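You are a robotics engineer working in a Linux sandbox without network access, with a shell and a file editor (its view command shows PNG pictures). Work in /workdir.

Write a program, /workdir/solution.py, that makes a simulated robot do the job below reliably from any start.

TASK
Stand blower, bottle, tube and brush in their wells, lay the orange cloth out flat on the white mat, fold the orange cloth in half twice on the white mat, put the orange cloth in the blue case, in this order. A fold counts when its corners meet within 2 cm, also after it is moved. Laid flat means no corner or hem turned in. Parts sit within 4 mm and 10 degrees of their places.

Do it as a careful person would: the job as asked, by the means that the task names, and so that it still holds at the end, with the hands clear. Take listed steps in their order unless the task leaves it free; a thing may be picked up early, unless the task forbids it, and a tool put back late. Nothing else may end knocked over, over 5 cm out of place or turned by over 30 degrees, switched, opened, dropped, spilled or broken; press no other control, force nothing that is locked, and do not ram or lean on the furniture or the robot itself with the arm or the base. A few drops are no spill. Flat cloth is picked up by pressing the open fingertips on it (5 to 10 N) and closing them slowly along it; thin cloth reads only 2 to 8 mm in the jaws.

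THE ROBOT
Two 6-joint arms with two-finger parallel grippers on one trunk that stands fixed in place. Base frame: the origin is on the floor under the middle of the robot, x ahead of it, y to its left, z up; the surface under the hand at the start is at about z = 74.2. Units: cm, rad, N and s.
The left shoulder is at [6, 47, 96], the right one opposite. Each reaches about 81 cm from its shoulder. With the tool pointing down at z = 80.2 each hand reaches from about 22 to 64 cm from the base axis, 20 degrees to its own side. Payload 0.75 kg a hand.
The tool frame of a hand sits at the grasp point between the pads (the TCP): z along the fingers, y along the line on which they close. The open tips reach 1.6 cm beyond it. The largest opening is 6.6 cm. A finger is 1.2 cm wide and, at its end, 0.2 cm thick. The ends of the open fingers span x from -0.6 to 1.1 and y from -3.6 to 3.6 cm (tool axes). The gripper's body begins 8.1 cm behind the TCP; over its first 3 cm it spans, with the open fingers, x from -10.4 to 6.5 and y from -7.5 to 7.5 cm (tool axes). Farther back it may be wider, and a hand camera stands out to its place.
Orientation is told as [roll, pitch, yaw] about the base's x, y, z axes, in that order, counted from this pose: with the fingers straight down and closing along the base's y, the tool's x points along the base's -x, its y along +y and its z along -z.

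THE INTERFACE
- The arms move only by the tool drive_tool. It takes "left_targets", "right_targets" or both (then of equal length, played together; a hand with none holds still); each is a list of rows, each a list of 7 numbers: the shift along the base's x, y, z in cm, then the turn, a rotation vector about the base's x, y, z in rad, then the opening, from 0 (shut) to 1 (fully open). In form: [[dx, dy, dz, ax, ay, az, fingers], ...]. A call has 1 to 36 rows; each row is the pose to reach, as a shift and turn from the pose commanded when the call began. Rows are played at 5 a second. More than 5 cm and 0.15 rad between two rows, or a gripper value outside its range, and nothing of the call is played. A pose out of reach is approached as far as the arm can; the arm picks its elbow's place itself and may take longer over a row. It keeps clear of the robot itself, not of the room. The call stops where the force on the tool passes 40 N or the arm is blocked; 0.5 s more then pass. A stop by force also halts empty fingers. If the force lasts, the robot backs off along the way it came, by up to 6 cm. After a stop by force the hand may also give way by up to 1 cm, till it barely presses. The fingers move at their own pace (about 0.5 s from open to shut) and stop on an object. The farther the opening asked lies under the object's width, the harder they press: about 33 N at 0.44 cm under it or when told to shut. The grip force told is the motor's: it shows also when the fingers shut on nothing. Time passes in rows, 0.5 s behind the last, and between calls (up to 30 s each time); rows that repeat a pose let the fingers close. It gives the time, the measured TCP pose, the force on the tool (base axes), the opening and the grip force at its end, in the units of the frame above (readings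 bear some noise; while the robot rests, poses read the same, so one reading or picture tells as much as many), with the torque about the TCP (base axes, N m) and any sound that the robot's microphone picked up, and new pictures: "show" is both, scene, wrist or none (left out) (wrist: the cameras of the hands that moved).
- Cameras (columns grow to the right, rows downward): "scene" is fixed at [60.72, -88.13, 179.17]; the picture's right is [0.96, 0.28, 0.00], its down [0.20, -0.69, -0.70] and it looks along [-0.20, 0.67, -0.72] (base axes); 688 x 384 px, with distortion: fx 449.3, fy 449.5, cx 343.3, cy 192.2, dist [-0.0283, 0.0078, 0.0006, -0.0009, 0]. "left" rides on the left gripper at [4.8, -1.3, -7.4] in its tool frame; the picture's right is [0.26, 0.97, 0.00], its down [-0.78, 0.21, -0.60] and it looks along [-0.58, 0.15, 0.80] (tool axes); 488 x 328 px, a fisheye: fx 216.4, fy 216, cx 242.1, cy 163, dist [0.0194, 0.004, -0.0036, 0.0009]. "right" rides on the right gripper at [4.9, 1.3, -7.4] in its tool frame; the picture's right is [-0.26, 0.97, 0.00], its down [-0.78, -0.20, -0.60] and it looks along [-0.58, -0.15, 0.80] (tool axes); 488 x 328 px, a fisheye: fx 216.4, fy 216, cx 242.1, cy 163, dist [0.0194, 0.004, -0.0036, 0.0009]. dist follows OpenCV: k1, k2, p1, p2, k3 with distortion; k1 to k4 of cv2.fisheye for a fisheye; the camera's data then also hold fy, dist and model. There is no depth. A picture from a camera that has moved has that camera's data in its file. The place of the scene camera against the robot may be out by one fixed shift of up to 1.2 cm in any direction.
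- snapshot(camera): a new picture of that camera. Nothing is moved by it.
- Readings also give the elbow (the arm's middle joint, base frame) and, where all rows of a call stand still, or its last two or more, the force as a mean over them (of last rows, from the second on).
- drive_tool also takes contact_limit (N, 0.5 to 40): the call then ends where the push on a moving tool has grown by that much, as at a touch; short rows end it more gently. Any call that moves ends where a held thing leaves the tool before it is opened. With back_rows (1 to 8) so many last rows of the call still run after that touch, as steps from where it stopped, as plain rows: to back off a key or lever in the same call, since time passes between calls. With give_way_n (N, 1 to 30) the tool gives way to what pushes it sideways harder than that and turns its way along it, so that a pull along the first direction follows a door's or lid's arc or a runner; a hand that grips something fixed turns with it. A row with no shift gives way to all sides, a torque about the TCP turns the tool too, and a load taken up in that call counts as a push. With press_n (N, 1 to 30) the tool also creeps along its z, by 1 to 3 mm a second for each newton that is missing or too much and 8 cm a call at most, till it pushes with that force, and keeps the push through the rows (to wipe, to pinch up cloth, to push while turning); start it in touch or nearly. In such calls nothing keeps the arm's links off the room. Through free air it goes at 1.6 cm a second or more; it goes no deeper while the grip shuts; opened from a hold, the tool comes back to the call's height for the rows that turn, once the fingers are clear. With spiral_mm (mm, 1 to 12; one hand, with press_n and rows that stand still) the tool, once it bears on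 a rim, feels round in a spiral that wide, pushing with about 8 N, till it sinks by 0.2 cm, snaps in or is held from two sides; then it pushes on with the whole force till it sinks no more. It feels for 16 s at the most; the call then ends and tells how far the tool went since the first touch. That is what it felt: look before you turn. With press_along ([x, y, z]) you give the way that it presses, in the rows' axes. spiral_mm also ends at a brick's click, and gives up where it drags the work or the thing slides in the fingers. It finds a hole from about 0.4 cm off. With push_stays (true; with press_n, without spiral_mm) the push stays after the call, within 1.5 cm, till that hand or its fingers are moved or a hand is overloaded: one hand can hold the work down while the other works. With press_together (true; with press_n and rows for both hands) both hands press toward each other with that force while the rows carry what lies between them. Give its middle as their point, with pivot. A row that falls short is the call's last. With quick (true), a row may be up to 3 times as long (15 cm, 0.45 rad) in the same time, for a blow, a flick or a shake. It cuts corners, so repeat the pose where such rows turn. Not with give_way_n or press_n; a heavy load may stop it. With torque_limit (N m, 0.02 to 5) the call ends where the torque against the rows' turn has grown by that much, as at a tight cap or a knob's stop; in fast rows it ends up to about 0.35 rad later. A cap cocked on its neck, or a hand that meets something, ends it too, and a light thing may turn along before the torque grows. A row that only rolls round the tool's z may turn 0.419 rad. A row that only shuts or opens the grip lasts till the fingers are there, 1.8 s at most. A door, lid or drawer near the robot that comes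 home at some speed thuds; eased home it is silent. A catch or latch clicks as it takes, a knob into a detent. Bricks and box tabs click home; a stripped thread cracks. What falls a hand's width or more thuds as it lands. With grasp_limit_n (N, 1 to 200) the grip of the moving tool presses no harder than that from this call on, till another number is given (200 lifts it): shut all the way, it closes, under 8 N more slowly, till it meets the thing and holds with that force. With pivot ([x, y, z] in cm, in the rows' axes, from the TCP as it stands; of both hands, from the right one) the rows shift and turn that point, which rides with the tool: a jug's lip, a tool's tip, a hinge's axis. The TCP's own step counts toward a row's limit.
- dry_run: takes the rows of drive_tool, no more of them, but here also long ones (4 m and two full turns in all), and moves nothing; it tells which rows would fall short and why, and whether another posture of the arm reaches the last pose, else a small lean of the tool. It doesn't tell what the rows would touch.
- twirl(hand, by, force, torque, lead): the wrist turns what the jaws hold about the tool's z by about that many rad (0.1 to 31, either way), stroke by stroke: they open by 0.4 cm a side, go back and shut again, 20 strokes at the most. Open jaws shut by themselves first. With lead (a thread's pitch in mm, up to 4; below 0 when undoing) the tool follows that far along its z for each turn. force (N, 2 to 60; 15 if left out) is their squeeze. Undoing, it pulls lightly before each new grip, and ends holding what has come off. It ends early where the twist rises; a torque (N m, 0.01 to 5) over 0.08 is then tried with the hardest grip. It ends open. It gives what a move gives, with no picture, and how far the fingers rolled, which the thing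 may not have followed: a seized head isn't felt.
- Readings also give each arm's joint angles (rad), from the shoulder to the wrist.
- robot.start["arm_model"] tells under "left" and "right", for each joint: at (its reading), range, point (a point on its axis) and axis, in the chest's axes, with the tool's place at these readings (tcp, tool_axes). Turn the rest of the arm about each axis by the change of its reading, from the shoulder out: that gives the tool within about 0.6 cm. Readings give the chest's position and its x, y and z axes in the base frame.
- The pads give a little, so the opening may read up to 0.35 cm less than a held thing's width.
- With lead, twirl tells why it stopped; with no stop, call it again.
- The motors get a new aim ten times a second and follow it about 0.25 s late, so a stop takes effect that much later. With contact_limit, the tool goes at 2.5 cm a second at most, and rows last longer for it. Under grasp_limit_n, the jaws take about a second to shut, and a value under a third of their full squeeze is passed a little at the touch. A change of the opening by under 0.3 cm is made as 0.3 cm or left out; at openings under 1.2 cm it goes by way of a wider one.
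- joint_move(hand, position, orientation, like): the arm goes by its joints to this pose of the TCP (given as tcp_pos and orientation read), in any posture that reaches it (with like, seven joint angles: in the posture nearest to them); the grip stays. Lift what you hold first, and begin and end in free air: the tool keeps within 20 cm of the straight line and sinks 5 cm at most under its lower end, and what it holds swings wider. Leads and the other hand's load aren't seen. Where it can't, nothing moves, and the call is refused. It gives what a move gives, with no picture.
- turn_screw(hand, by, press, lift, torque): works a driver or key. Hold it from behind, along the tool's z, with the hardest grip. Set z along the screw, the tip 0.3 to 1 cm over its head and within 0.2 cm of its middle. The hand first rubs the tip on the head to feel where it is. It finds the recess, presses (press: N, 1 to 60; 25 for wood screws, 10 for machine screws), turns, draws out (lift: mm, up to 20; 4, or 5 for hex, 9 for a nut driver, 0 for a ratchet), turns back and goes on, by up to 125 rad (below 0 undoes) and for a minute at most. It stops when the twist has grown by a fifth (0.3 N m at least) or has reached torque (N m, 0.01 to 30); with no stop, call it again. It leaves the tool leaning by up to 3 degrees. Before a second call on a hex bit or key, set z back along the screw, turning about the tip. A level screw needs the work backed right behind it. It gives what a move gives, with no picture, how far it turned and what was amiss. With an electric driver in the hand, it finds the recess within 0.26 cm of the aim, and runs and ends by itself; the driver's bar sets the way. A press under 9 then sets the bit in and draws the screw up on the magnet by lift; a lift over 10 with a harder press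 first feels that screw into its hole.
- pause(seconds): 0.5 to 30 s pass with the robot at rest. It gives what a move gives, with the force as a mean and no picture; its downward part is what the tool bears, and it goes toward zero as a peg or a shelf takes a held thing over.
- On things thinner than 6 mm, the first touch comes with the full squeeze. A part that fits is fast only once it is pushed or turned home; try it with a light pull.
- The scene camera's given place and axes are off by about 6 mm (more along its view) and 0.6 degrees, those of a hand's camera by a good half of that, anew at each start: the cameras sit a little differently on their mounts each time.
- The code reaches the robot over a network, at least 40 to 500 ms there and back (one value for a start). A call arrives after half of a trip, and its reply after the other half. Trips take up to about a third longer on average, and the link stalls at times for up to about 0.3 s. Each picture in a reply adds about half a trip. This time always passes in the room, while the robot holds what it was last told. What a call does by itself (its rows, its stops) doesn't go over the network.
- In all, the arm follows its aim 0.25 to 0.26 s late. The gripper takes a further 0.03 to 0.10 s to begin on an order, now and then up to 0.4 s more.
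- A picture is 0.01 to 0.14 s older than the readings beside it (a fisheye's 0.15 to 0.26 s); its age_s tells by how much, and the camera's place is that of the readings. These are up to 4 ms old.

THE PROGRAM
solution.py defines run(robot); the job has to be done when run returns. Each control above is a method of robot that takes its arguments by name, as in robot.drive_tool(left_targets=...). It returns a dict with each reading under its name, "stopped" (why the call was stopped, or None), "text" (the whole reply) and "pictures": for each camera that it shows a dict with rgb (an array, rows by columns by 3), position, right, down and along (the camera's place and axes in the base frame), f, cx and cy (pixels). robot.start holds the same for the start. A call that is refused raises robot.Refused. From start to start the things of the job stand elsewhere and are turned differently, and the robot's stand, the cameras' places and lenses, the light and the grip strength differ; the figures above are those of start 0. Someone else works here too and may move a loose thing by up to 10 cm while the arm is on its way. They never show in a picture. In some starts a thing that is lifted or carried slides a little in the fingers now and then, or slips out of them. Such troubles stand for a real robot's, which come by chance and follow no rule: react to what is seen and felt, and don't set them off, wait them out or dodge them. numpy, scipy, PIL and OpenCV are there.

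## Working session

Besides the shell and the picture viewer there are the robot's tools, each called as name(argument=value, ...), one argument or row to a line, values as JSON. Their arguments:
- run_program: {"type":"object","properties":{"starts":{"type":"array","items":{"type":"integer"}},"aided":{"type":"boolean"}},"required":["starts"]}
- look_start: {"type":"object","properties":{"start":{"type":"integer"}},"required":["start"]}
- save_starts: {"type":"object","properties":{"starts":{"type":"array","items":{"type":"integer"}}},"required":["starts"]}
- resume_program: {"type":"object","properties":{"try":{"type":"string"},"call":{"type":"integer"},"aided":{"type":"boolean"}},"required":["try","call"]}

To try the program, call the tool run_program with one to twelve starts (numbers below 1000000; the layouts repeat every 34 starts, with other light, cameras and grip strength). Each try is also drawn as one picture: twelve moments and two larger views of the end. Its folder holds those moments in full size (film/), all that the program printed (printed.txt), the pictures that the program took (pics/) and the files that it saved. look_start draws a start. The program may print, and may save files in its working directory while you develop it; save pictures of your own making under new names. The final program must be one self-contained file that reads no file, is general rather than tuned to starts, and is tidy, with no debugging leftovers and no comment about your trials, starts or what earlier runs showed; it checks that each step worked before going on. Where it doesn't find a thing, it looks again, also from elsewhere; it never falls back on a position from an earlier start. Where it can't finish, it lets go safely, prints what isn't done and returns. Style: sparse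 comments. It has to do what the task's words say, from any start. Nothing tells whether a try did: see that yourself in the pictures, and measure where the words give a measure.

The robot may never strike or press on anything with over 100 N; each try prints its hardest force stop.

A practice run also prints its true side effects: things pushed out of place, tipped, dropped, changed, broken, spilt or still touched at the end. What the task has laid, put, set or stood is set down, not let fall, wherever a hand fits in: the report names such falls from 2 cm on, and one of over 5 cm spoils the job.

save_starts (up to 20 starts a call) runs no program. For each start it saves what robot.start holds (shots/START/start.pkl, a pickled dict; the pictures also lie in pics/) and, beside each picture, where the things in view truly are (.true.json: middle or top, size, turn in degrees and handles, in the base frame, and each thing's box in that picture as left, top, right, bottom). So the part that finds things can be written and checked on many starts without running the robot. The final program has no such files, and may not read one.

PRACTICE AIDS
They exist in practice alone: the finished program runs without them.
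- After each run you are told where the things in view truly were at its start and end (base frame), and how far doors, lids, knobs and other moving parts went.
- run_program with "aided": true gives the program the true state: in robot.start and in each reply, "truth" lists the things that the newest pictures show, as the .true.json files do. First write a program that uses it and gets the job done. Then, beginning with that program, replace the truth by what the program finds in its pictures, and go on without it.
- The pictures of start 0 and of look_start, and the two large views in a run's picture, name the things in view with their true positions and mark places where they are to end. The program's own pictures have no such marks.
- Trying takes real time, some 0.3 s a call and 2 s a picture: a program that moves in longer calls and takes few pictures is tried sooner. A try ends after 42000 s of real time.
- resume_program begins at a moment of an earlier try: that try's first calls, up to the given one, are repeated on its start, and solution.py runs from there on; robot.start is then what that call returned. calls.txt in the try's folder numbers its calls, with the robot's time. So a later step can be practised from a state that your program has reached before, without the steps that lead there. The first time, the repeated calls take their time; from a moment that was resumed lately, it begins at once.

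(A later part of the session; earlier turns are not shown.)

```bash
cd /workdir && cat src/d_items.py; nproc; free -g; ls runs | tail -20
```

```text
# ---------------------------------------------------------------- handling the items

PAD = np.array([0.26, 0.0, 0.6])
HAND_CORNERS = np.array([*itertools.product((-10.4, 6.5), (-7.5, 7.5), (-8.1, -12, -16, -20)), (7.5, 0, -6.5)])


class Lost(Trouble):
    """A thing is no longer where it was seen or held."""


def hand_gap(pose, opening, balls):
    """How near the hand comes to balls given as rows of (x, y, z, radius)."""
    x, y, z = ((balls[:, :3] - pose[0]) @ pose[1]).T
    back, out = TIP[2] - z, np.abs(y) - opening / 2
    finger = np.max([np.abs(x - 0.26) - 0.5 - 0.3 * np.clip(back, 0, 6), -out, 0.9 * (out - 0.3 - 0.45 * np.maximum(back, 0)), -back], 0)
    body = np.max([x - 6.5, -10.4 - x, np.abs(y) - 7.5, z + 8.1], 0)
    camera = norm(np.c_[x - 5.2, y / 1.5, z + 8.5]) - 3
    return np.min(np.min([finger, body, camera], 0) - balls[:, 3], initial=9.0)


class ItemHands(Cell):
    """Finds the items, brings them over to the right hand by way of the mat and stands them in their wells."""

    def __init__(self, robot):
        super().__init__(robot)
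        self.items, self.packed = kit(), []
        self.case = None
        self.heap = np.zeros((0, 4))
        self.held = self.holder = None

    # -- looking

    def take_turn(self, arm):
        other = self.left if arm is self.right else self.right
        if norm(other.pose[0] - self.home(other)[0]) > 3:
            self.park(other)

    def rise(self, arm, z=89.0):
        p, R = arm.pose
        if p[2] < z - 0.5:
            self.go(arm, (at_height(p, z), R))

    def viewpoint(self, arm, target, height, swing=0.0, back=0.25, dip=0.42):
        """A pose from which the target shows well clear of the fingers, or None."""
        yaw = bearing(target - arm.shoulder) + swing
        for back in np.arange(back, 1.6, 0.1):
            R = attitude(yaw, max(np.arctan(back) - dip, -0.15))
            pose = at_height(target - back * height * heading(yaw), TABLE_Z + height) - R @ arm.mount[0], R
            if arm.reaches(pose) and self.room(pose) > 1:
                return pose
        return None

    def look_at(self, arm, target, height=27.0, swing=0.0):
        pose = self.viewpoint(arm, target, height, swing)
        if pose is None:
            return None
        self.take_turn(arm)
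        self.rise(arm)
        self.go(arm, pose, grip=1.0, step=3.5, rest=2)
        return self.look(arm)

    def lookouts(self, last=None):
        """Pictures of the place where a thing was last, then of the whole table."""
        places = [] if last is None else [(last, 27, 0.5), (last, 27, -0.5)]
        places += [(self.mat.point(x, y), 36, swing) for x, y, swing in (
            (12, 34, 0), (8, 24, 0.6), (12, 44, -0.6), (-10, 40, 0), (0, 0, 0), (0, -30, 0), (15, -15, 0.5), (-12, -48, 0))]
        for target, height, swing in places:
            view = self.look_at(min(self.arms, key=lambda arm: norm(target - arm.shoulder) + 14 * arm.side), target, height, swing)
            if view:
                yield view

    def note_heap(self, view):
        grid = Grid(self.mat.point(0, 30), (24, 30), 1.0)
        cloth = ndimage.binary_opening(likeness(grid.draw(view, view.colours(), TABLE_Z + 2))[..., ORANGE] > 0.5, np.ones((4, 4)))
        if cloth.sum() > 60:
            xy = grid.xy[::2, ::2][cloth[::2, ::2]]
            self.heap = np.c_[at_height(xy, TABLE_Z + 2), np.ones(len(xy))]

    def ground(self, item, point):
        """The height of what the item rests on at this point."""
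        if self.case.gap(point) > 0:
            return self.mat.ground(point)
        on_foam = self.case.local(point)[0] > Case.HALF and norm((point - self.case.well(item))[:2]) > 1.2
        return Case.FOAM if on_foam else Case.FLOOR

    def find(self, item, views, fallen=False):
        return item.find(views, self.mat, self.ground, fallen or not item.upright)

    def locate(self, item, fallen=False):
        """Finds the item, and on the way the others that stand about."""
        views = []
        for view in self.lookouts(item.foot):
            views = views[-1:] + [view]
            self.note_heap(view)
            found = [other for other in self.items if other not in self.packed and self.find(other, views, fallen and other is item)]
            log("locate", item.name, [(o.name, o.foot, o.axis[2].round(1), round(o.share, 2)) for o in found])  #D
            if item in found and len(views) == 2:
                return
            fallen = fallen or (item.foot is not None and len(views) == 2)
        if fallen:
            raise Trouble(f"the {item.name} is nowhere to be seen")
        self.locate(item, True)

    def see_case(self, view):
        """Keeps the case's place if the picture shows it well enough."""
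        free = [item.name for item in self.items if item not in self.packed]
        fits = [self.case.matched(view, free or list(Case.WELLS))] if self.case else [(0.0, None)]
        if fits[0][0] < 0.6 and (guess := Case.guess(view, self.mat)):
            fits.append(guess.matched(view, free or list(Case.WELLS)))
        share, case = max(fits, key=lambda fit: fit[0])
        log("  case", case and case.place, round(share, 2))  #D
        if share < (0.6 if free else 0.4):
            return False
        self.place_case(case)
        return True

    def place_case(self, case):
        self.case = case
        for item in self.packed:
            item.foot = case.well(item)

    def locate_case(self):
        for height, swing in ((24, 0), (34, 0.6), (34, -0.6)):
            rough = self.case if self.case and not swing else Case.guess(self.scene(), self.mat)
            target = rough.point(Case.END - 3, 0, 0) if rough else self.mat.point(5, -30)
            view = self.look_at(self.right, target, height, swing)
            if view and self.see_case(view):
                return
        raise Trouble("the case's wells are not to be seen")

    # -- planning

    def room(self, pose):
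        """How far the hand's body keeps from the table, the case, the walls and the robot's stand."""
        corners = pose[0] + HAND_CORNERS @ pose[1].T
        x, y = self.mat.local(corners).T
        below = np.where(self.case.gap(corners) < 5, Case.RIM - 1.5, TABLE_Z) if self.case else Case.RIM
        stand = np.maximum(corners[:, 0] - STAND_X, corners[:, 2] - STAND_Z)
        return min(FAR_WALL - x.max(), SIDE_WALL - y.max(), np.min(corners[:, 2] - below), stand.min())

    def obstacles(self, but=None):
        return np.vstack([self.heap] + [item.spheres() for item in self.items if item is not but and item.foot is not None])

    @staticmethod
    def opening_for(item):
        return min(FULL_OPEN, item.width + 2.2)

    @staticmethod
    def grasp_pose(item, foot, yaw, tilt):
        R = attitude(yaw, tilt)
        return foot + item.hold * UP - R @ PAD, R

    @staticmethod
    def stand_off(item, pose):
        p, R = pose
        return p + (item.top - item.hold + 3) * UP - (3 + 5 * norm(R[:2, 2])) * np.cross(R[:, 1], UP), R

    def clearance(self, pose, above, opening, balls):
        gaps = [hand_gap((pose[0] + s * (above[0] - pose[0]), pose[1]), opening, balls) for s in (0, 0.3, 0.6, 1)]
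        return min(*gaps, self.room(pose) - 1)

    def approach(self, arm, item, foot, tilts, opening, margin=0.0):
        """The clearest (yaw, tilt) at which the hand can hold the item standing at foot, or None."""
        balls, radial, options = self.obstacles(item), bearing(foot - arm.shoulder), []
        for swing, tilt in itertools.product(np.linspace(-1.5, 1.5, 21), tilts):
            pose = self.grasp_pose(item, foot, radial + swing, tilt)
            if arm.reach(pose) < EASY_REACH + 0.8 - margin:
                above = self.stand_off(item, pose)
                gap = self.clearance(pose, above, opening, balls)
                if gap > 0.5 + 0.2 * margin:
                    cost = 2 * abs(tilt) + 0.2 * abs(swing) + 1.5 * max(0, 1.8 - gap) + 0.2 * max(0, arm.reach(pose) - 55)
                    options.append((cost, radial + swing, tilt, pose, above))
        for _, yaw, tilt, pose, above in sorted(options, key=lambda option: option[0]):
            if arm.reaches(pose, above):
                return yaw, tilt
        return None

    def mat_places(self, item, cost):
        """Places on the mat, the least crowded and costly first."""
        balls = self.obstacles(item)

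        def crowding(foot):
            return max(0, 15 - np.min(norm((balls[:, :3] - foot)[:, :2]), initial=15)) + max(0, 8 - self.case.gap(foot))

        places = [self.mat.point(x, y) for x in np.arange(-16.5, 17, 1.5) for y in np.arange(-16.5, 17, 1.5)]
        return sorted(places, key=lambda foot: crowding(foot) + cost(foot))

    def free_place(self, arm, item, tilt, start, aside=False):
        """A place on the mat with the hand's yaw there: out of the way, or where the right hand can take the item."""
        def cost(foot):
            own = arm.reach(self.grasp_pose(item, foot, bearing(foot - arm.shoulder), tilt))
            right = 0 if aside else norm((foot - self.right.shoulder)[:2])
            return max(0, own - 55) + max(0, right - 53) + 0.2 * norm(foot - self.mat.point(-6, 14 if aside else -4))

        for foot in self.mat_places(item, cost)[:400:2]:
            way = self.approach(arm, item, foot, [tilt], self.opening_for(item), 1.0)
            if way and arm.passes(start, self.grasp_pose(item, foot + 3 * UP, *way)):
                return foot, way[0]
        raise Trouble(f"there is no room on the mat for the {item.name}")

    def way_to_well(self, item):
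        """How the right hand takes the item so that it can also stand it in its well, or None."""
        for margin, tilt in itertools.product((1.5, 0.5), np.arange(0, 0.75, 0.1)):
            way = self.approach(self.right, item, item.foot, [tilt], self.opening_for(item))
            if way and self.approach(self.right, item, self.case.well(item), [tilt], item.width + 0.9, margin):
                return way
        return None

    # -- holding

    def close_on(self, arm, item):
        width = 2 * item.radius(item.hold)
        self.fingers({arm: min(1.0, (width + 0.5) / FULL_OPEN)})
        self.fingers({arm: 0.0}, rows=1, grasp_limit_n=item.squeeze)
        self.fingers({arm: 0.0}, rows=1)
        p, R = arm.pose
        foot, axis = (item.foot - p) @ R, item.axis @ R
        self.held, self.holder = (foot * [1, 0, 1], unit(axis * [1, 0, 1])), (arm, item)
        log("  closed", arm.opening, self.reading[arm.name + "_grasp_force"], foot, axis)  #D
        self.check_grip(arm, item)

    def check_grip(self, arm, item):
        if arm.opening < item.radius(item.hold):
            p, R = arm.pose
            item.foot = at_height(p + R @ self.held[0], TABLE_Z)
            raise Lost(f"the {item.name} is not in the hand")

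    def inspect(self, arm, item):
        """Sees whether the item has slid or swung in the fingers; gives the picture."""
        self.check_grip(arm, item)
        view = self.look(arm)
        p, R = view.tool
        foot, axis, zero = p + R @ self.held[0], R @ self.held[1], np.zeros(3)
        slide, side = np.r_[axis, zero], np.r_[0.04 * R[:, 1], zero]
        swing = [np.r_[0.15 * np.cross(axis, R[:, 1]), zero], np.r_[zero, 0.08 * R[:, 1]]]
        squash = np.eye(3) - np.outer(R[:, 1], R[:, 1]) * np.clip(1 - (view.opening + 0.36) / item.width, 0, 0.3)
        fits = [item.match([view], foot, axis, np.array(freedom), reaches, squash) for freedom, reaches in (
            ([0.1 * slide, side], (3, 1.5)), ([0.8 * slide, side], (16, 8, 3, 1.5)), ([0.8 * slide, side, *swing], (16, 8, 3, 1.5)))]
        best = np.argmax([fit[0][0] - handicap for fit, handicap in zip(fits, (0, 0.1, 0.2))])
        log("  held", view.opening, np.array([f[0][0] for f in fits]), best, (fits[2][1] - foot) @ R, (fits[2][2] - axis) @ R, tr(self, item, foot))  #D
        if best and fits[best][0][0] > 0.35:
            self.held = (fits[best][1] - p) @ R, fits[best][2] @ R
        return view

    def pick(self, arm, item, pose_for, above):
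        """Takes the item at the pose that pose_for gives for it, coming from above."""
        self.take_turn(arm)
        self.rise(arm)
        self.go(arm, (at_height(above[0], max(above[0][2], 89)), above[1]), above, grip=1.0, step=3, rest=2)
        view, foot, axis = self.look(arm), item.foot, item.axis
        if not self.find(item, [view]) or norm(item.foot - foot) + 3 * norm(item.axis - axis) > 1.2:
            raise Lost(f"the {item.name} is not where it was")
        log("  before", item.foot - foot, round(item.share, 2), tr(self, item, item.foot))  #D
        p, R = pose_for(item)
        self.fingers({arm: self.opening_for(item) / FULL_OPEN}, rows=1)
        if self.go(arm, (p + 3 * UP, R), (p + 1.2 * UP, R), step=1.5, contact_limit=14):
            raise Lost(f"something is in the way to the {item.name}")
        shares, foot, _ = item.match([self.look(arm)], item.foot, item.axis, 0.3 * np.eye(6)[:2])
        log("  around", foot - item.foot, shares, tr(self, item, foot), arm.pose[0] - p)  #D
        if shares[0] < 0.15:
            raise Lost(f"the {item.name} is not between the fingers")
        item.foot = foot
        self.lower(arm, pose_for(item), (0.7, 0.3, 0))
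        self.close_on(arm, item)

    def pick_standing(self, arm, item, yaw, tilt):
        def pose_for(item):
            return self.grasp_pose(item, item.foot, yaw, tilt)

        self.pick(arm, item, pose_for, self.stand_off(item, pose_for(item)))

    def holding_pose(self, foot, yaw):
        """The pose at which the held item stands upright with its foot there."""
        in_hand, axis = self.held
        R = attitude(yaw, np.arctan2(-axis[0], -axis[2]))
        return foot - R @ in_hand, R

    def foot_in(self, pose):
        return pose[0] + pose[1] @ self.held[0]

    def carry(self, arm, item, goal, lowest):
        """Takes the item to above a pose, its foot at lowest or as much higher as what is in the way needs."""
        balls, best = self.obstacles(item), (-np.inf, None)
        for z, inward in itertools.product(np.arange(lowest, TABLE_Z + 15, 1.5), (0, 7, 14)):
            first, last = ((p + (z - self.foot_in((p, R))[2]) * UP, R) for p, R in (arm.pose, goal))
            p, R = arm.sweep(first, last, [0.5])[0]
            via = p - inward * heading(bearing(p - arm.shoulder)), R
            poses = arm.sweep(first, via, np.linspace(0.16, 1, 11)) + arm.sweep(via, last, np.linspace(0, 0.84, 11))
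            feet = np.array([self.foot_in(pose) for pose in poses])
            beside = norm(feet[:, None, :2] - balls[:, :2]) - (item.width / 2 if item.upright else item.top)
            gap = min(np.min(np.maximum(beside, z - balls[:, 2]) - balls[:, 3], initial=9),
                      z - np.where(self.case.gap(feet) < item.width, Case.RIM, MAT_Z).max(),
                      0.3 + min(hand_gap(pose, arm.opening, balls) for pose in poses))
            if gap > best[0] and all(arm.inverse(*pose) is not None for pose in [first, last] + poses[::3]):
                best = gap, (first, via, last)
                if gap > 1.5:
                    break
        if best[0] < 0.3:
            raise OutOfReach(f"there is no way to carry the {item.name}")
        log("  carry at", z, inward, best[0], self.foot_in(goal))  #D
        self.go(arm, best[1][0], step=1.5)
        self.inspect(arm, item)
        self.go(arm, *best[1][1:], step=2, rest=2)

    def let_go(self, arm, item, opening):
        self.fingers({arm: min(1.0, (arm.opening + 0.7) / FULL_OPEN)}, rows=1)
        self.fingers({arm: min(1.0, opening / FULL_OPEN)}, rows=1, grasp_limit_n=200)
        self.held, (p, R) = None, arm.pose
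        self.go(arm, (p + 2.5 * UP, R), self.stand_off(item, (p, R)), step=1.5)

    def set_down(self, arm, item, foot, yaw):
        self.carry(arm, item, self.holding_pose(foot, yaw), MAT_Z + 2)
        self.inspect(arm, item)
        self.lower(arm, self.holding_pose(foot, yaw), (1.1, 0.6))
        self.go(arm, self.holding_pose(foot - 0.2 * UP, yaw), step=0.3, contact_limit=9)
        log("  set", self.foot_in(arm.pose) - foot, arm.force, tr(self, item, foot))  #D
        item.foot, item.axis = at_height(self.foot_in(arm.pose), MAT_Z), UP
        self.let_go(arm, item, self.opening_for(item))

    def put_back(self, arm, item):
        tilt = np.arctan2(-self.held[1][0], -self.held[1][2])
        self.set_down(arm, item, *self.free_place(arm, item, tilt, arm.pose))

    # -- the wells

    def insert(self, item):
        """Stands the held item in its well; gives whether it went in."""
        arm = self.right
        for _ in range(6):
            well = self.case.well(item)
            way = self.approach(arm, item, well, [np.arctan2(-self.held[1][0], -self.held[1][2])], item.width + 0.9)
            if not way:
                break
            yaw = way[0]
            self.carry(arm, item, self.holding_pose(well + heading(yaw), yaw), Case.RIM + 3)
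            if not self.see_case(self.inspect(arm, item)):
                self.go(arm, (arm.pose[0] + 8 * UP, arm.pose[1]), rest=2)
                self.see_case(self.inspect(arm, item))
                continue
            if norm(self.case.well(item) - well) > 1.0:
                continue
            well = self.case.well(item)
            rim = at_height(well, Case.FOAM)
            self.lower(arm, self.holding_pose(rim, yaw), (2.0, 1.2, 0.7, 0.35))
            log("  over", self.foot_in(arm.pose) - rim, tr(self, item, self.foot_in(arm.pose)), arm.force)  #D
            stopped = self.go(arm, self.holding_pose(rim - 1.1 * UP, yaw), step=0.3, contact_limit=9)
            log("  in", bool(stopped), self.foot_in(arm.pose) - rim, arm.force)  #D
            if self.foot_in(arm.pose)[2] > Case.FOAM - 0.6:
                reply = self.call("drive_tool", right_targets=[[0.0] * 7] * 3, press_n=6, press_along=[0, 0, -1], spiral_mm=4)
                log("  spiral", reply["text"].split("t:")[0][:200], reply["stopped"], self.foot_in(arm.pose) - rim, arm.force, reply["t"])  #D
            self.inspect(arm, item)
            if Case.FLOOR + 0.25 < self.foot_in(arm.pose)[2] < Case.FOAM - 0.6:
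                self.go(arm, self.holding_pose(well - 0.1 * UP, yaw), step=0.5, contact_limit=10)
                self.inspect(arm, item)
            log("  home", self.foot_in(arm.pose) - well, arm.force, tr(self, item, well))  #D
            if self.foot_in(arm.pose)[2] < Case.FLOOR + 0.8:
                item.foot, item.axis = well, UP
                self.let_go(arm, item, item.width + 0.9)
                return True
        self.put_back(arm, item)
        return False

    def in_well(self, item):
        self.fingers({self.right: 1.0}, rows=1)
        view, well = self.look(self.right), self.case.well(item)
        shares, foot, _ = item.match([view], well, UP, 0.5 * np.eye(6)[:2])
        log("  in well", shares, foot - well, tr(self, item, well))  #D
        return shares[0] > 0.25 and norm(foot - well) < 0.6

    # -- fallen items

    def lying_pose(self, item, foot, axis, R):
        p = foot + item.hold * axis - R @ PAD
        lowest = (p + R @ TIP)[2] - 0.5 * abs(R[2, 0])
        return p + max(0, self.ground(item, p) + 0.15 - lowest) * UP, R

    def lying_grasp(self, arm, item, foot, axis, attitudes):
        """The first of these attitudes at which the hand can take the item lying there, or None."""
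        balls = np.vstack([self.obstacles(item), self.case.spheres()])
        for R in attitudes:
            pose = self.lying_pose(item, foot, axis, R)
            above = pose[0] + 9 * UP, R
            if self.clearance(pose, above, item.width + 1.5, balls) > 0.2 and arm.reaches(pose, above):
                return R
        return None

    def pick_lying(self, arm, item, R):
        def pose_for(item):
            return self.lying_pose(item, item.foot, item.axis, R)

        self.pick(arm, item, pose_for, (pose_for(item)[0] + 9 * UP, R))

    def stand_up(self, item):
        """A hand that leans over the item's top swings it upright; where none can, the item is first laid better."""
        def over_the_top(axis):
            return [attitude(bearing(axis), lean) for lean in (-0.72, -0.62, -0.52)]

        arms = sorted(self.arms, key=lambda arm: norm(item.foot - arm.shoulder))
        for arm in arms:
            R = self.lying_grasp(arm, item, item.foot, item.axis, over_the_top(item.axis))
            if R is not None:
                self.pick_lying(arm, item, R)
                return self.put_back(arm, item)
        leans = sorted(itertools.product(np.arange(-0.4, 0.66, 0.1), (0, 0.3, -0.3, 0.6, -0.6), (0, np.pi)),
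                       key=lambda option: abs(option[0]) + 2 * abs(option[1]))
        for arm in arms:
            R = self.lying_grasp(arm, item, item.foot, item.axis, [attitude(bearing(item.axis) + skew + flip, lean) for lean, skew, flip in leans])
            if R is not None:
                return self.lay_better(arm, item, R, over_the_top)
        raise Trouble(f"the fallen {item.name} is out of reach")

    def lay_better(self, arm, item, R, attitudes_for):
        along = np.cross(R[:, 1], UP) * np.sign(np.cross(R[:, 1], UP) @ item.axis)
        start = item.foot + item.hold * item.axis + 4 * UP, R
        for middle in self.mat_places(item, lambda place: 0.3 * norm(place - self.mat.point(-10, 7 * arm.side)))[:60]:
            for swing in (0, 0.5, -0.5, 1.0, -1.0, 1.4, -1.4, 1.9, -1.9):
                axis = heading(bearing(middle - arm.shoulder) + swing)
                foot = middle + item.width / 2 * UP - item.hold * axis
                goal = self.lying_pose(item, foot, axis, rot(UP * (bearing(axis) - bearing(along))) @ R)
                if (self.lying_grasp(arm, item, foot, axis, attitudes_for(axis)) is not None
                        and self.lying_grasp(arm, item, foot, axis, [goal[1]]) is not None and arm.passes(start, goal)):
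                    self.pick_lying(arm, item, R)
                    self.carry(arm, item, goal, MAT_Z + item.width / 2 + 2)
                    self.lower(arm, goal, (1.0, 0.4, -0.1), contact_limit=10)
                    item.foot, item.axis = foot, axis
                    return self.let_go(arm, item, self.opening_for(item))
        raise Trouble(f"there is no room on the mat for the fallen {item.name}")

    # -- the whole way of an item

    def fetch(self, item):
        """The left hand brings the item to the mat, or else sets aside what hems it in; gives whether it was the item."""
        others = [other for other in self.items if other not in self.packed and other.foot is not None and other.upright]
        for thing in sorted(others, key=lambda other: norm(other.foot - item.foot)):
            way = self.approach(self.left, thing, thing.foot, np.arange(0, 1.05, 0.1), self.opening_for(thing), 0.8)
            if way:
                start = self.grasp_pose(thing, thing.foot + 3 * UP, *way)
                foot, yaw = self.free_place(self.left, thing, way[1], start, thing is not item)
                log(thing.name, "left", way, foot, yaw)  #D
                self.pick_standing(self.left, thing, *way)
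                self.set_down(self.left, thing, foot, yaw)
                return thing is item
        raise Trouble(f"the {item.name} is out of reach")

    def rid_hand(self):
        """Sets a held item down on the mat, or else on whatever lies under it."""
        arm, item = self.holder
        try:
            self.put_back(arm, item)
        except Trouble:
            if self.held and arm.opening > item.radius(item.hold):
                p, R = arm.pose
                self.go(arm, (p + (TABLE_Z - self.foot_in((p, R))[2]) * UP, R), step=0.6, contact_limit=9)
                item.foot = self.foot_in(arm.pose)
            self.let_go(arm, item, FULL_OPEN)

    def pack(self, item):
        seen = False
        for _ in range(14):
            try:
                if not seen:
                    self.locate(item)
                seen = False
                if not item.upright:
                    self.stand_up(item)
                elif norm(item.foot - self.case.well(item)) < 1.2:
                    return self.packed.append(item)
                elif way := self.way_to_well(item):
                    log(item.name, "way", way, self.reading["t"])  #D
                    self.pick_standing(self.right, item, *way)
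                    if self.insert(item) and self.in_well(item):
                        return self.packed.append(item)
                    self.locate_case()
                else:
                    seen = self.fetch(item)
            except Lost as lost:
                log("LOST", lost, self.reading["t"])  #D
                self.held = None
                self.fingers({arm: max(arm.grip, 0.5) for arm in self.arms}, grasp_limit_n=200)
            except OutOfReach:
                log("UNREACHED", traceback.format_exc()[-400:])  #D
                if self.held:
                    self.rid_hand()
                self.park(*self.arms)
        raise Trouble(f"the {item.name} is not in its well")
2
               total        used        free      shared  buff/cache   available
Mem:               3           0           3           0           0           3
Swap:              0           0           0
038_start3
039_start3
040_start3
041_start3
042_start3
043_start13
044_start3
045_start3
046_start3
047_start3
048_start3
049_start3
050_start3
051_start3
052_start3
053_start3
054_start3
055_start3
056_start3
057_start3
```

```bash
cd /workdir && cat >> dev.py <<'EOF'
import json,fcntl
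def popq():
    with open('/workdir/queue.json','r+') as f:
        fcntl.flock(f,fcntl.LOCK_EX); q=json.load(f); v=q.pop(0); f.seek(0); f.truncate(); json.dump(q,f)
    return v
def gather(c,arm,g,press,stop,rise,rows=5):
    c.touch_down({arm:g},press); o0=cc(c)
    sh=np.r_[np.linspace(0,1,rows+1)[1:],1]
    c.bear_down({arm:[(np.zeros(3),(g.width+(stop-g.width)*s)/6.6) for s in sh]},press,grasp_limit_n=200)
    log(' half',arm.opening,arm.tip[2]-MAT_Z,arm.force,(cc(c)-o0)[:,1]); tiny(c,'half',arm)
    if stop>0:
        if rise:
            c.trace({arm:[(arm.tip+rise*UP,g.closing)]},step=1); log(' risen',arm.tip[2]-MAT_Z,arm.force,(cc(c)-o0)[:,1]); tiny(c,'risen',arm)
        c.fingers({arm:0.0},rows=2)
    c.call('pause',seconds=1.0)
    log(' shut',arm.opening,arm.tip[2]-MAT_Z,arm.force,(cc(c)-o0)[:,1]); tiny(c,f'shut {arm.opening}',arm)
    return o0
EOF
cat > e38.py <<'EOF'
def run(robot):
    e=Exp(robot,'/workdir/runs/029_start3/packed'); V=popq(); log('SEEN 0 VARIANT',V)
    def body(c):
        c.outline=Still(); R=c.right; H=np.pi/2; o=cc(c)
        m=at_height([o[:,0].mean()+V.get('hem',3.5),o[:,1].mean()+V.get('shift',0)],MAT_Z)
        g=Grip(m,H,V.get('w',6.5)); assert c.can_take(R,g)
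        o0=gather(c,R,g,V.get('press',9),V['stop'],V.get('rise',0)); v=heading(H)
        def go(*w,lean=0,**k): c.draw({R:[(m+y*v+z*UP,g.closing) for y,z in w]},step=1.5,leans={R:lean*v},**k)
        go((0,6)); log(' up',R.opening,(cc(c)-o0)[:,1]); tiny(c,'up',R)
        go((6,20),rest=4); rel(c,'hang'); tiny(c,'hang',R)
        go((5,18),(1,12),(-4,8.5),(-10,5)); go((-13.5,2),lean=.5); rel(c,'down')
        c.release({R:-3*v+2.5*UP},{R:.5*v}); rel(c,'free')
        c.cloth_at=m+[4,-8,0]; v=c.look_at(R,c.cloth_at,24); tiny(c,'end',R)
    record(e.c,robot,body)
EOF
cat > many.py <<'EOF'
import sys,glob,cv2,numpy as np,os
ds=sorted(glob.glob('runs/*'))[-int(sys.argv[1]):]; P=[]
for d in ds:
    L=open(d+'/log.txt').read(); print(d); print(''.join(l[:170].rstrip()+'\n' for l in L[max(0,L.find('SEEN 0')):].splitlines() if not l.startswith('  down')),end='')
    if os.path.exists(d+'/sheet.png'): P.append(cv2.imread(d+'/sheet.png'))
W=max(p.shape[1] for p in P); cv2.imwrite('v/a.png',np.vstack([cv2.copyMakeBorder(x,0,0,0,W-x.shape[1],0) for x in P]))
EOF
echo '[{"stop":3.0,"rise":0.5},{"stop":3.0},{"stop":0,"w":5.0}]' > queue.json; ./build.sh e38.py
```

```text
(no output)
```

resume_program(
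  try="045_start3",
  call=405,
  aided=true,
)

```text
start 3: the program ran to its end; ended at 748 s after 29 calls; force stops 0; side effects: none; picture: runs/058_start3/film.png
truly, at the start (base frame, cm): black air blower middle [65.7, 27.0, 79.4], turned -166.0 degrees; white spray bottle middle [56.9, 35.1, 79.1], turned 154.0 degrees; yellow swab tube middle [44.6, 55.5, 78.2], turned 93.0 degrees; red keyboard brush middle [54.5, 29.1, 78.6], turned -87.0 degrees; orange cloth middle [31.4, 35.8, 75.7], its own corners [[27.6, 35.3, 74.1], [34.2, 29.2, 74.1], [34.2, 30.2, 76.7], [34.9, 48.3, 74.2]], 24% lying open; white mat top [43.5, 6.0, 74.2], turned -90.0 degrees; blue case top [37.0, -27.5, 74.4], turned -90.0 degrees; blue case middle [40.2, -27.5, 75.5], turned -90.0 degrees
truly, at the end (base frame, cm): black air blower middle [51.3, -19.9, 79.8], turned 75.0 degrees; white spray bottle middle [51.5, -26.3, 79.5], turned 95.0 degrees; yellow swab tube middle [51.3, -31.6, 78.6], turned 29.0 degrees; red keyboard brush middle [51.4, -36.6, 79.0], turned -137.0 degrees; orange cloth middle [34.9, -6.0, 74.9], its own corners [[28.1, 1.5, 74.5], [27.9, 0.3, 74.6], [27.0, 0.2, 74.8], [27.5, -0.5, 74.6]], 26% lying open; white mat top [43.5, 6.0, 74.2], turned -90.0 degrees; blue case top [36.8, -27.9, 74.4], turned -90.0 degrees; blue case middle [40.0, -27.9, 75.5], turned -90.0 degrees
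```

resume_program(
  try="045_start3",
  call=405,
  aided=true,
)

```text
start 3: the program ran to its end; ended at 751 s after 27 calls; force stops 0; side effects: none; picture: runs/059_start3/film.png
truly, at the start (base frame, cm): black air blower middle [65.7, 27.0, 79.4], turned -166.0 degrees; white spray bottle middle [56.9, 35.1, 79.1], turned 154.0 degrees; yellow swab tube middle [44.6, 55.5, 78.2], turned 93.0 degrees; red keyboard brush middle [54.5, 29.1, 78.6], turned -87.0 degrees; orange cloth middle [31.4, 35.8, 75.7], its own corners [[27.6, 35.3, 74.1], [34.2, 29.2, 74.1], [34.2, 30.2, 76.7], [34.9, 48.3, 74.2]], 24% lying open; white mat top [43.5, 6.0, 74.2], turned -90.0 degrees; blue case top [37.0, -27.5, 74.4], turned -90.0 degrees; blue case middle [40.2, -27.5, 75.5], turned -90.0 degrees
truly, at the end (base frame, cm): black air blower middle [51.3, -19.9, 79.8], turned 75.0 degrees; white spray bottle middle [51.5, -26.3, 79.5], turned 95.0 degrees; yellow swab tube middle [51.3, -31.6, 78.6], turned 29.0 degrees; red keyboard brush middle [51.4, -36.6, 79.0], turned -137.0 degrees; orange cloth middle [34.5, -5.4, 75.1], its own corners [[27.5, 1.4, 74.3], [27.1, 1.5, 74.4], [24.9, -1.0, 74.5], [27.5, -2.9, 74.4]], 28% lying open; white mat top [43.5, 6.0, 74.2], turned -90.0 degrees; blue case top [36.8, -27.9, 74.4], turned -90.0 degrees; blue case middle [40.0, -27.9, 75.5], turned -90.0 degrees
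```

resume_program(
  try="045_start3",
  call=405,
  aided=true,
)

```text
start 3: the program ran to its end; ended at 746 s after 27 calls; force stops 0; side effects: none; picture: runs/060_start3/film.png
truly, at the start (base frame, cm): black air blower middle [65.7, 27.0, 79.4], turned -166.0 degrees; white spray bottle middle [56.9, 35.1, 79.1], turned 154.0 degrees; yellow swab tube middle [44.6, 55.5, 78.2], turned 93.0 degrees; red keyboard brush middle [54.5, 29.1, 78.6], turned -87.0 degrees; orange cloth middle [31.4, 35.8, 75.7], its own corners [[27.6, 35.3, 74.1], [34.2, 29.2, 74.1], [34.2, 30.2, 76.7], [34.9, 48.3, 74.2]], 24% lying open; white mat top [43.5, 6.0, 74.2], turned -90.0 degrees; blue case top [37.0, -27.5, 74.4], turned -90.0 degrees; blue case middle [40.2, -27.5, 75.5], turned -90.0 degrees
truly, at the end (base frame, cm): black air blower middle [51.3, -19.9, 79.8], turned 75.0 degrees; white spray bottle middle [51.5, -26.3, 79.5], turned 95.0 degrees; yellow swab tube middle [51.3, -31.6, 78.6], turned 29.0 degrees; red keyboard brush middle [51.4, -36.6, 79.0], turned -137.0 degrees; orange cloth middle [33.4, -4.1, 75.4], its own corners [[25.8, -0.1, 74.3], [24.8, -1.1, 74.3], [23.1, -1.7, 74.2], [27.8, -1.4, 74.3]], 27% lying open; white mat top [43.5, 6.0, 74.2], turned -90.0 degrees; blue case top [36.8, -27.9, 74.4], turned -90.0 degrees; blue case middle [40.0, -27.9, 75.5], turned -90.0 degrees
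```

```bash
cd /workdir && python3 many.py 3
```

```text
runs/058_start3
SEEN 0 VARIANT {'stop': 3.0, 'rise': 0.5}
 half 2.95 0.28 [-1.8 -2.7  8.3] [ 2.4 -1.3 -1.6  2.4]
 risen 0.16 [-3.5 -4.1  4.7] [ 2.3 -1.3 -1.6  2.3]
 shut 0.33 0.22 [-1.6  1.   5.3] [ 2.7 -2.9 -3.2  3.1]
 up 0.33 [ 4.5 -4.7 -5.1  5.2]
hang mid [30.02 10.18] 0:(0.3 -0.5 6.1) 1:(0.7 0.1 7.9) 2:(-0.6 1.2 8.2) 3:(-0.3 -0.7 7.7) pairs [1.94 1.73 1.99 1.72 2.85 1.3 ] [(0.33, 11.9)] top 96.7
down mid [27.52  0.48] 0:(0.5 1.2 0.3) 1:(0.3 -0.1 0.4) 2:(-0.6 -0.2 0.6) 3:(-0.1 -0.8 0.3) pairs [1.32 0.93 0.84 2.09 1.81 0.81] [(0.33, 11.8)] top 78.6
free mid [27.52  0.43] 0:(0.5 1.1 0.3) 1:(0.3 -0.1 0.4) 2:(-0.6 -0.2 0.6) 3:(-0.1 -0.9 0.4) pairs [1.22 0.93 0.88 2.09 1.73 0.89] [] top 76.4
runs/059_start3
SEEN 0 VARIANT {'stop': 3.0}
 half 2.98 0.19 [-0.8 -1.2 11.6] [ 2.7 -1.5 -1.7  2.7]
 shut 0.33 0.19 [ 0.9  2.2 13. ] [ 3.3 -1.5 -4.8  3.9]
 up 0.33 [ 2.5 -3.9 -7.1  3.3]
hang mid [28.29  9.18] 0:(1.0 -1.0 6.4) 1:(1.0 -0.4 6.7) 2:(-2.6 1.4 9.4) 3:(0.6 0.1 8.6) pairs [0.67 4.85 3.55 2.49 5.26 2.  ] [(0.33, 13.6)] top 97.1
down mid [26.64 -0.24] 0:(0.8 1.7 0.1) 1:(0.4 1.7 0.2) 2:(-1.9 -0.8 0.3) 3:(0.8 -2.6 0.2) pairs [0.41 3.33 3.16 4.3  3.61 4.32] [(0.33, 13.4)] top 79.7
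free mid [26.64 -0.19] 0:(0.8 1.6 0.1) 1:(0.4 1.8 0.2) 2:(-1.9 -0.8 0.3) 3:(0.8 -2.6 0.2) pairs [0.42 3.33 3.22 4.3  3.54 4.42] [] top 77.3
runs/060_start3
SEEN 0 VARIANT {'stop': 0, 'w': 5.0}
 half 0.28 0.13 [-2.7 -5.9 10.3] [ 2.5 -1.2 -4.1  3. ]
 shut 0.28 0.13 [-1.8 -5.6 10.5] [ 2.5 -1.2 -4.1  3. ]
 up 0.25 [ 2.8 -3.8 -6.8  3.4]
hang mid [25.42  7.31] 0:(0.2 -1.7 7.2) 1:(-0.7 0.5 8.1) 2:(-2.0 3.8 10.7) 3:(2.6 -2.5 7.8) pairs [2.46 4.4  8.32 2.63 6.8  4.47] [(0.28, 8.8)] top 95.7
down mid [25.24 -1.14] 0:(0.5 1.0 0.1) 1:(-0.5 0.0 0.1) 2:(-2.3 -0.8 0.1) 3:(2.5 -0.2 0.1) pairs [1.41 1.97 4.84 2.33 3.33 3.01] [(0.25, 8.3)] top 78.2
free mid [25.27 -1.02] 0:(0.4 1.0 0.1) 1:(-0.6 -0.0 0.1) 2:(-2.3 -0.6 0.0) 3:(2.4 -0.3 0.1) pairs [1.41 1.81 4.71 2.39 3.14 3.01] [] top 77.5
```

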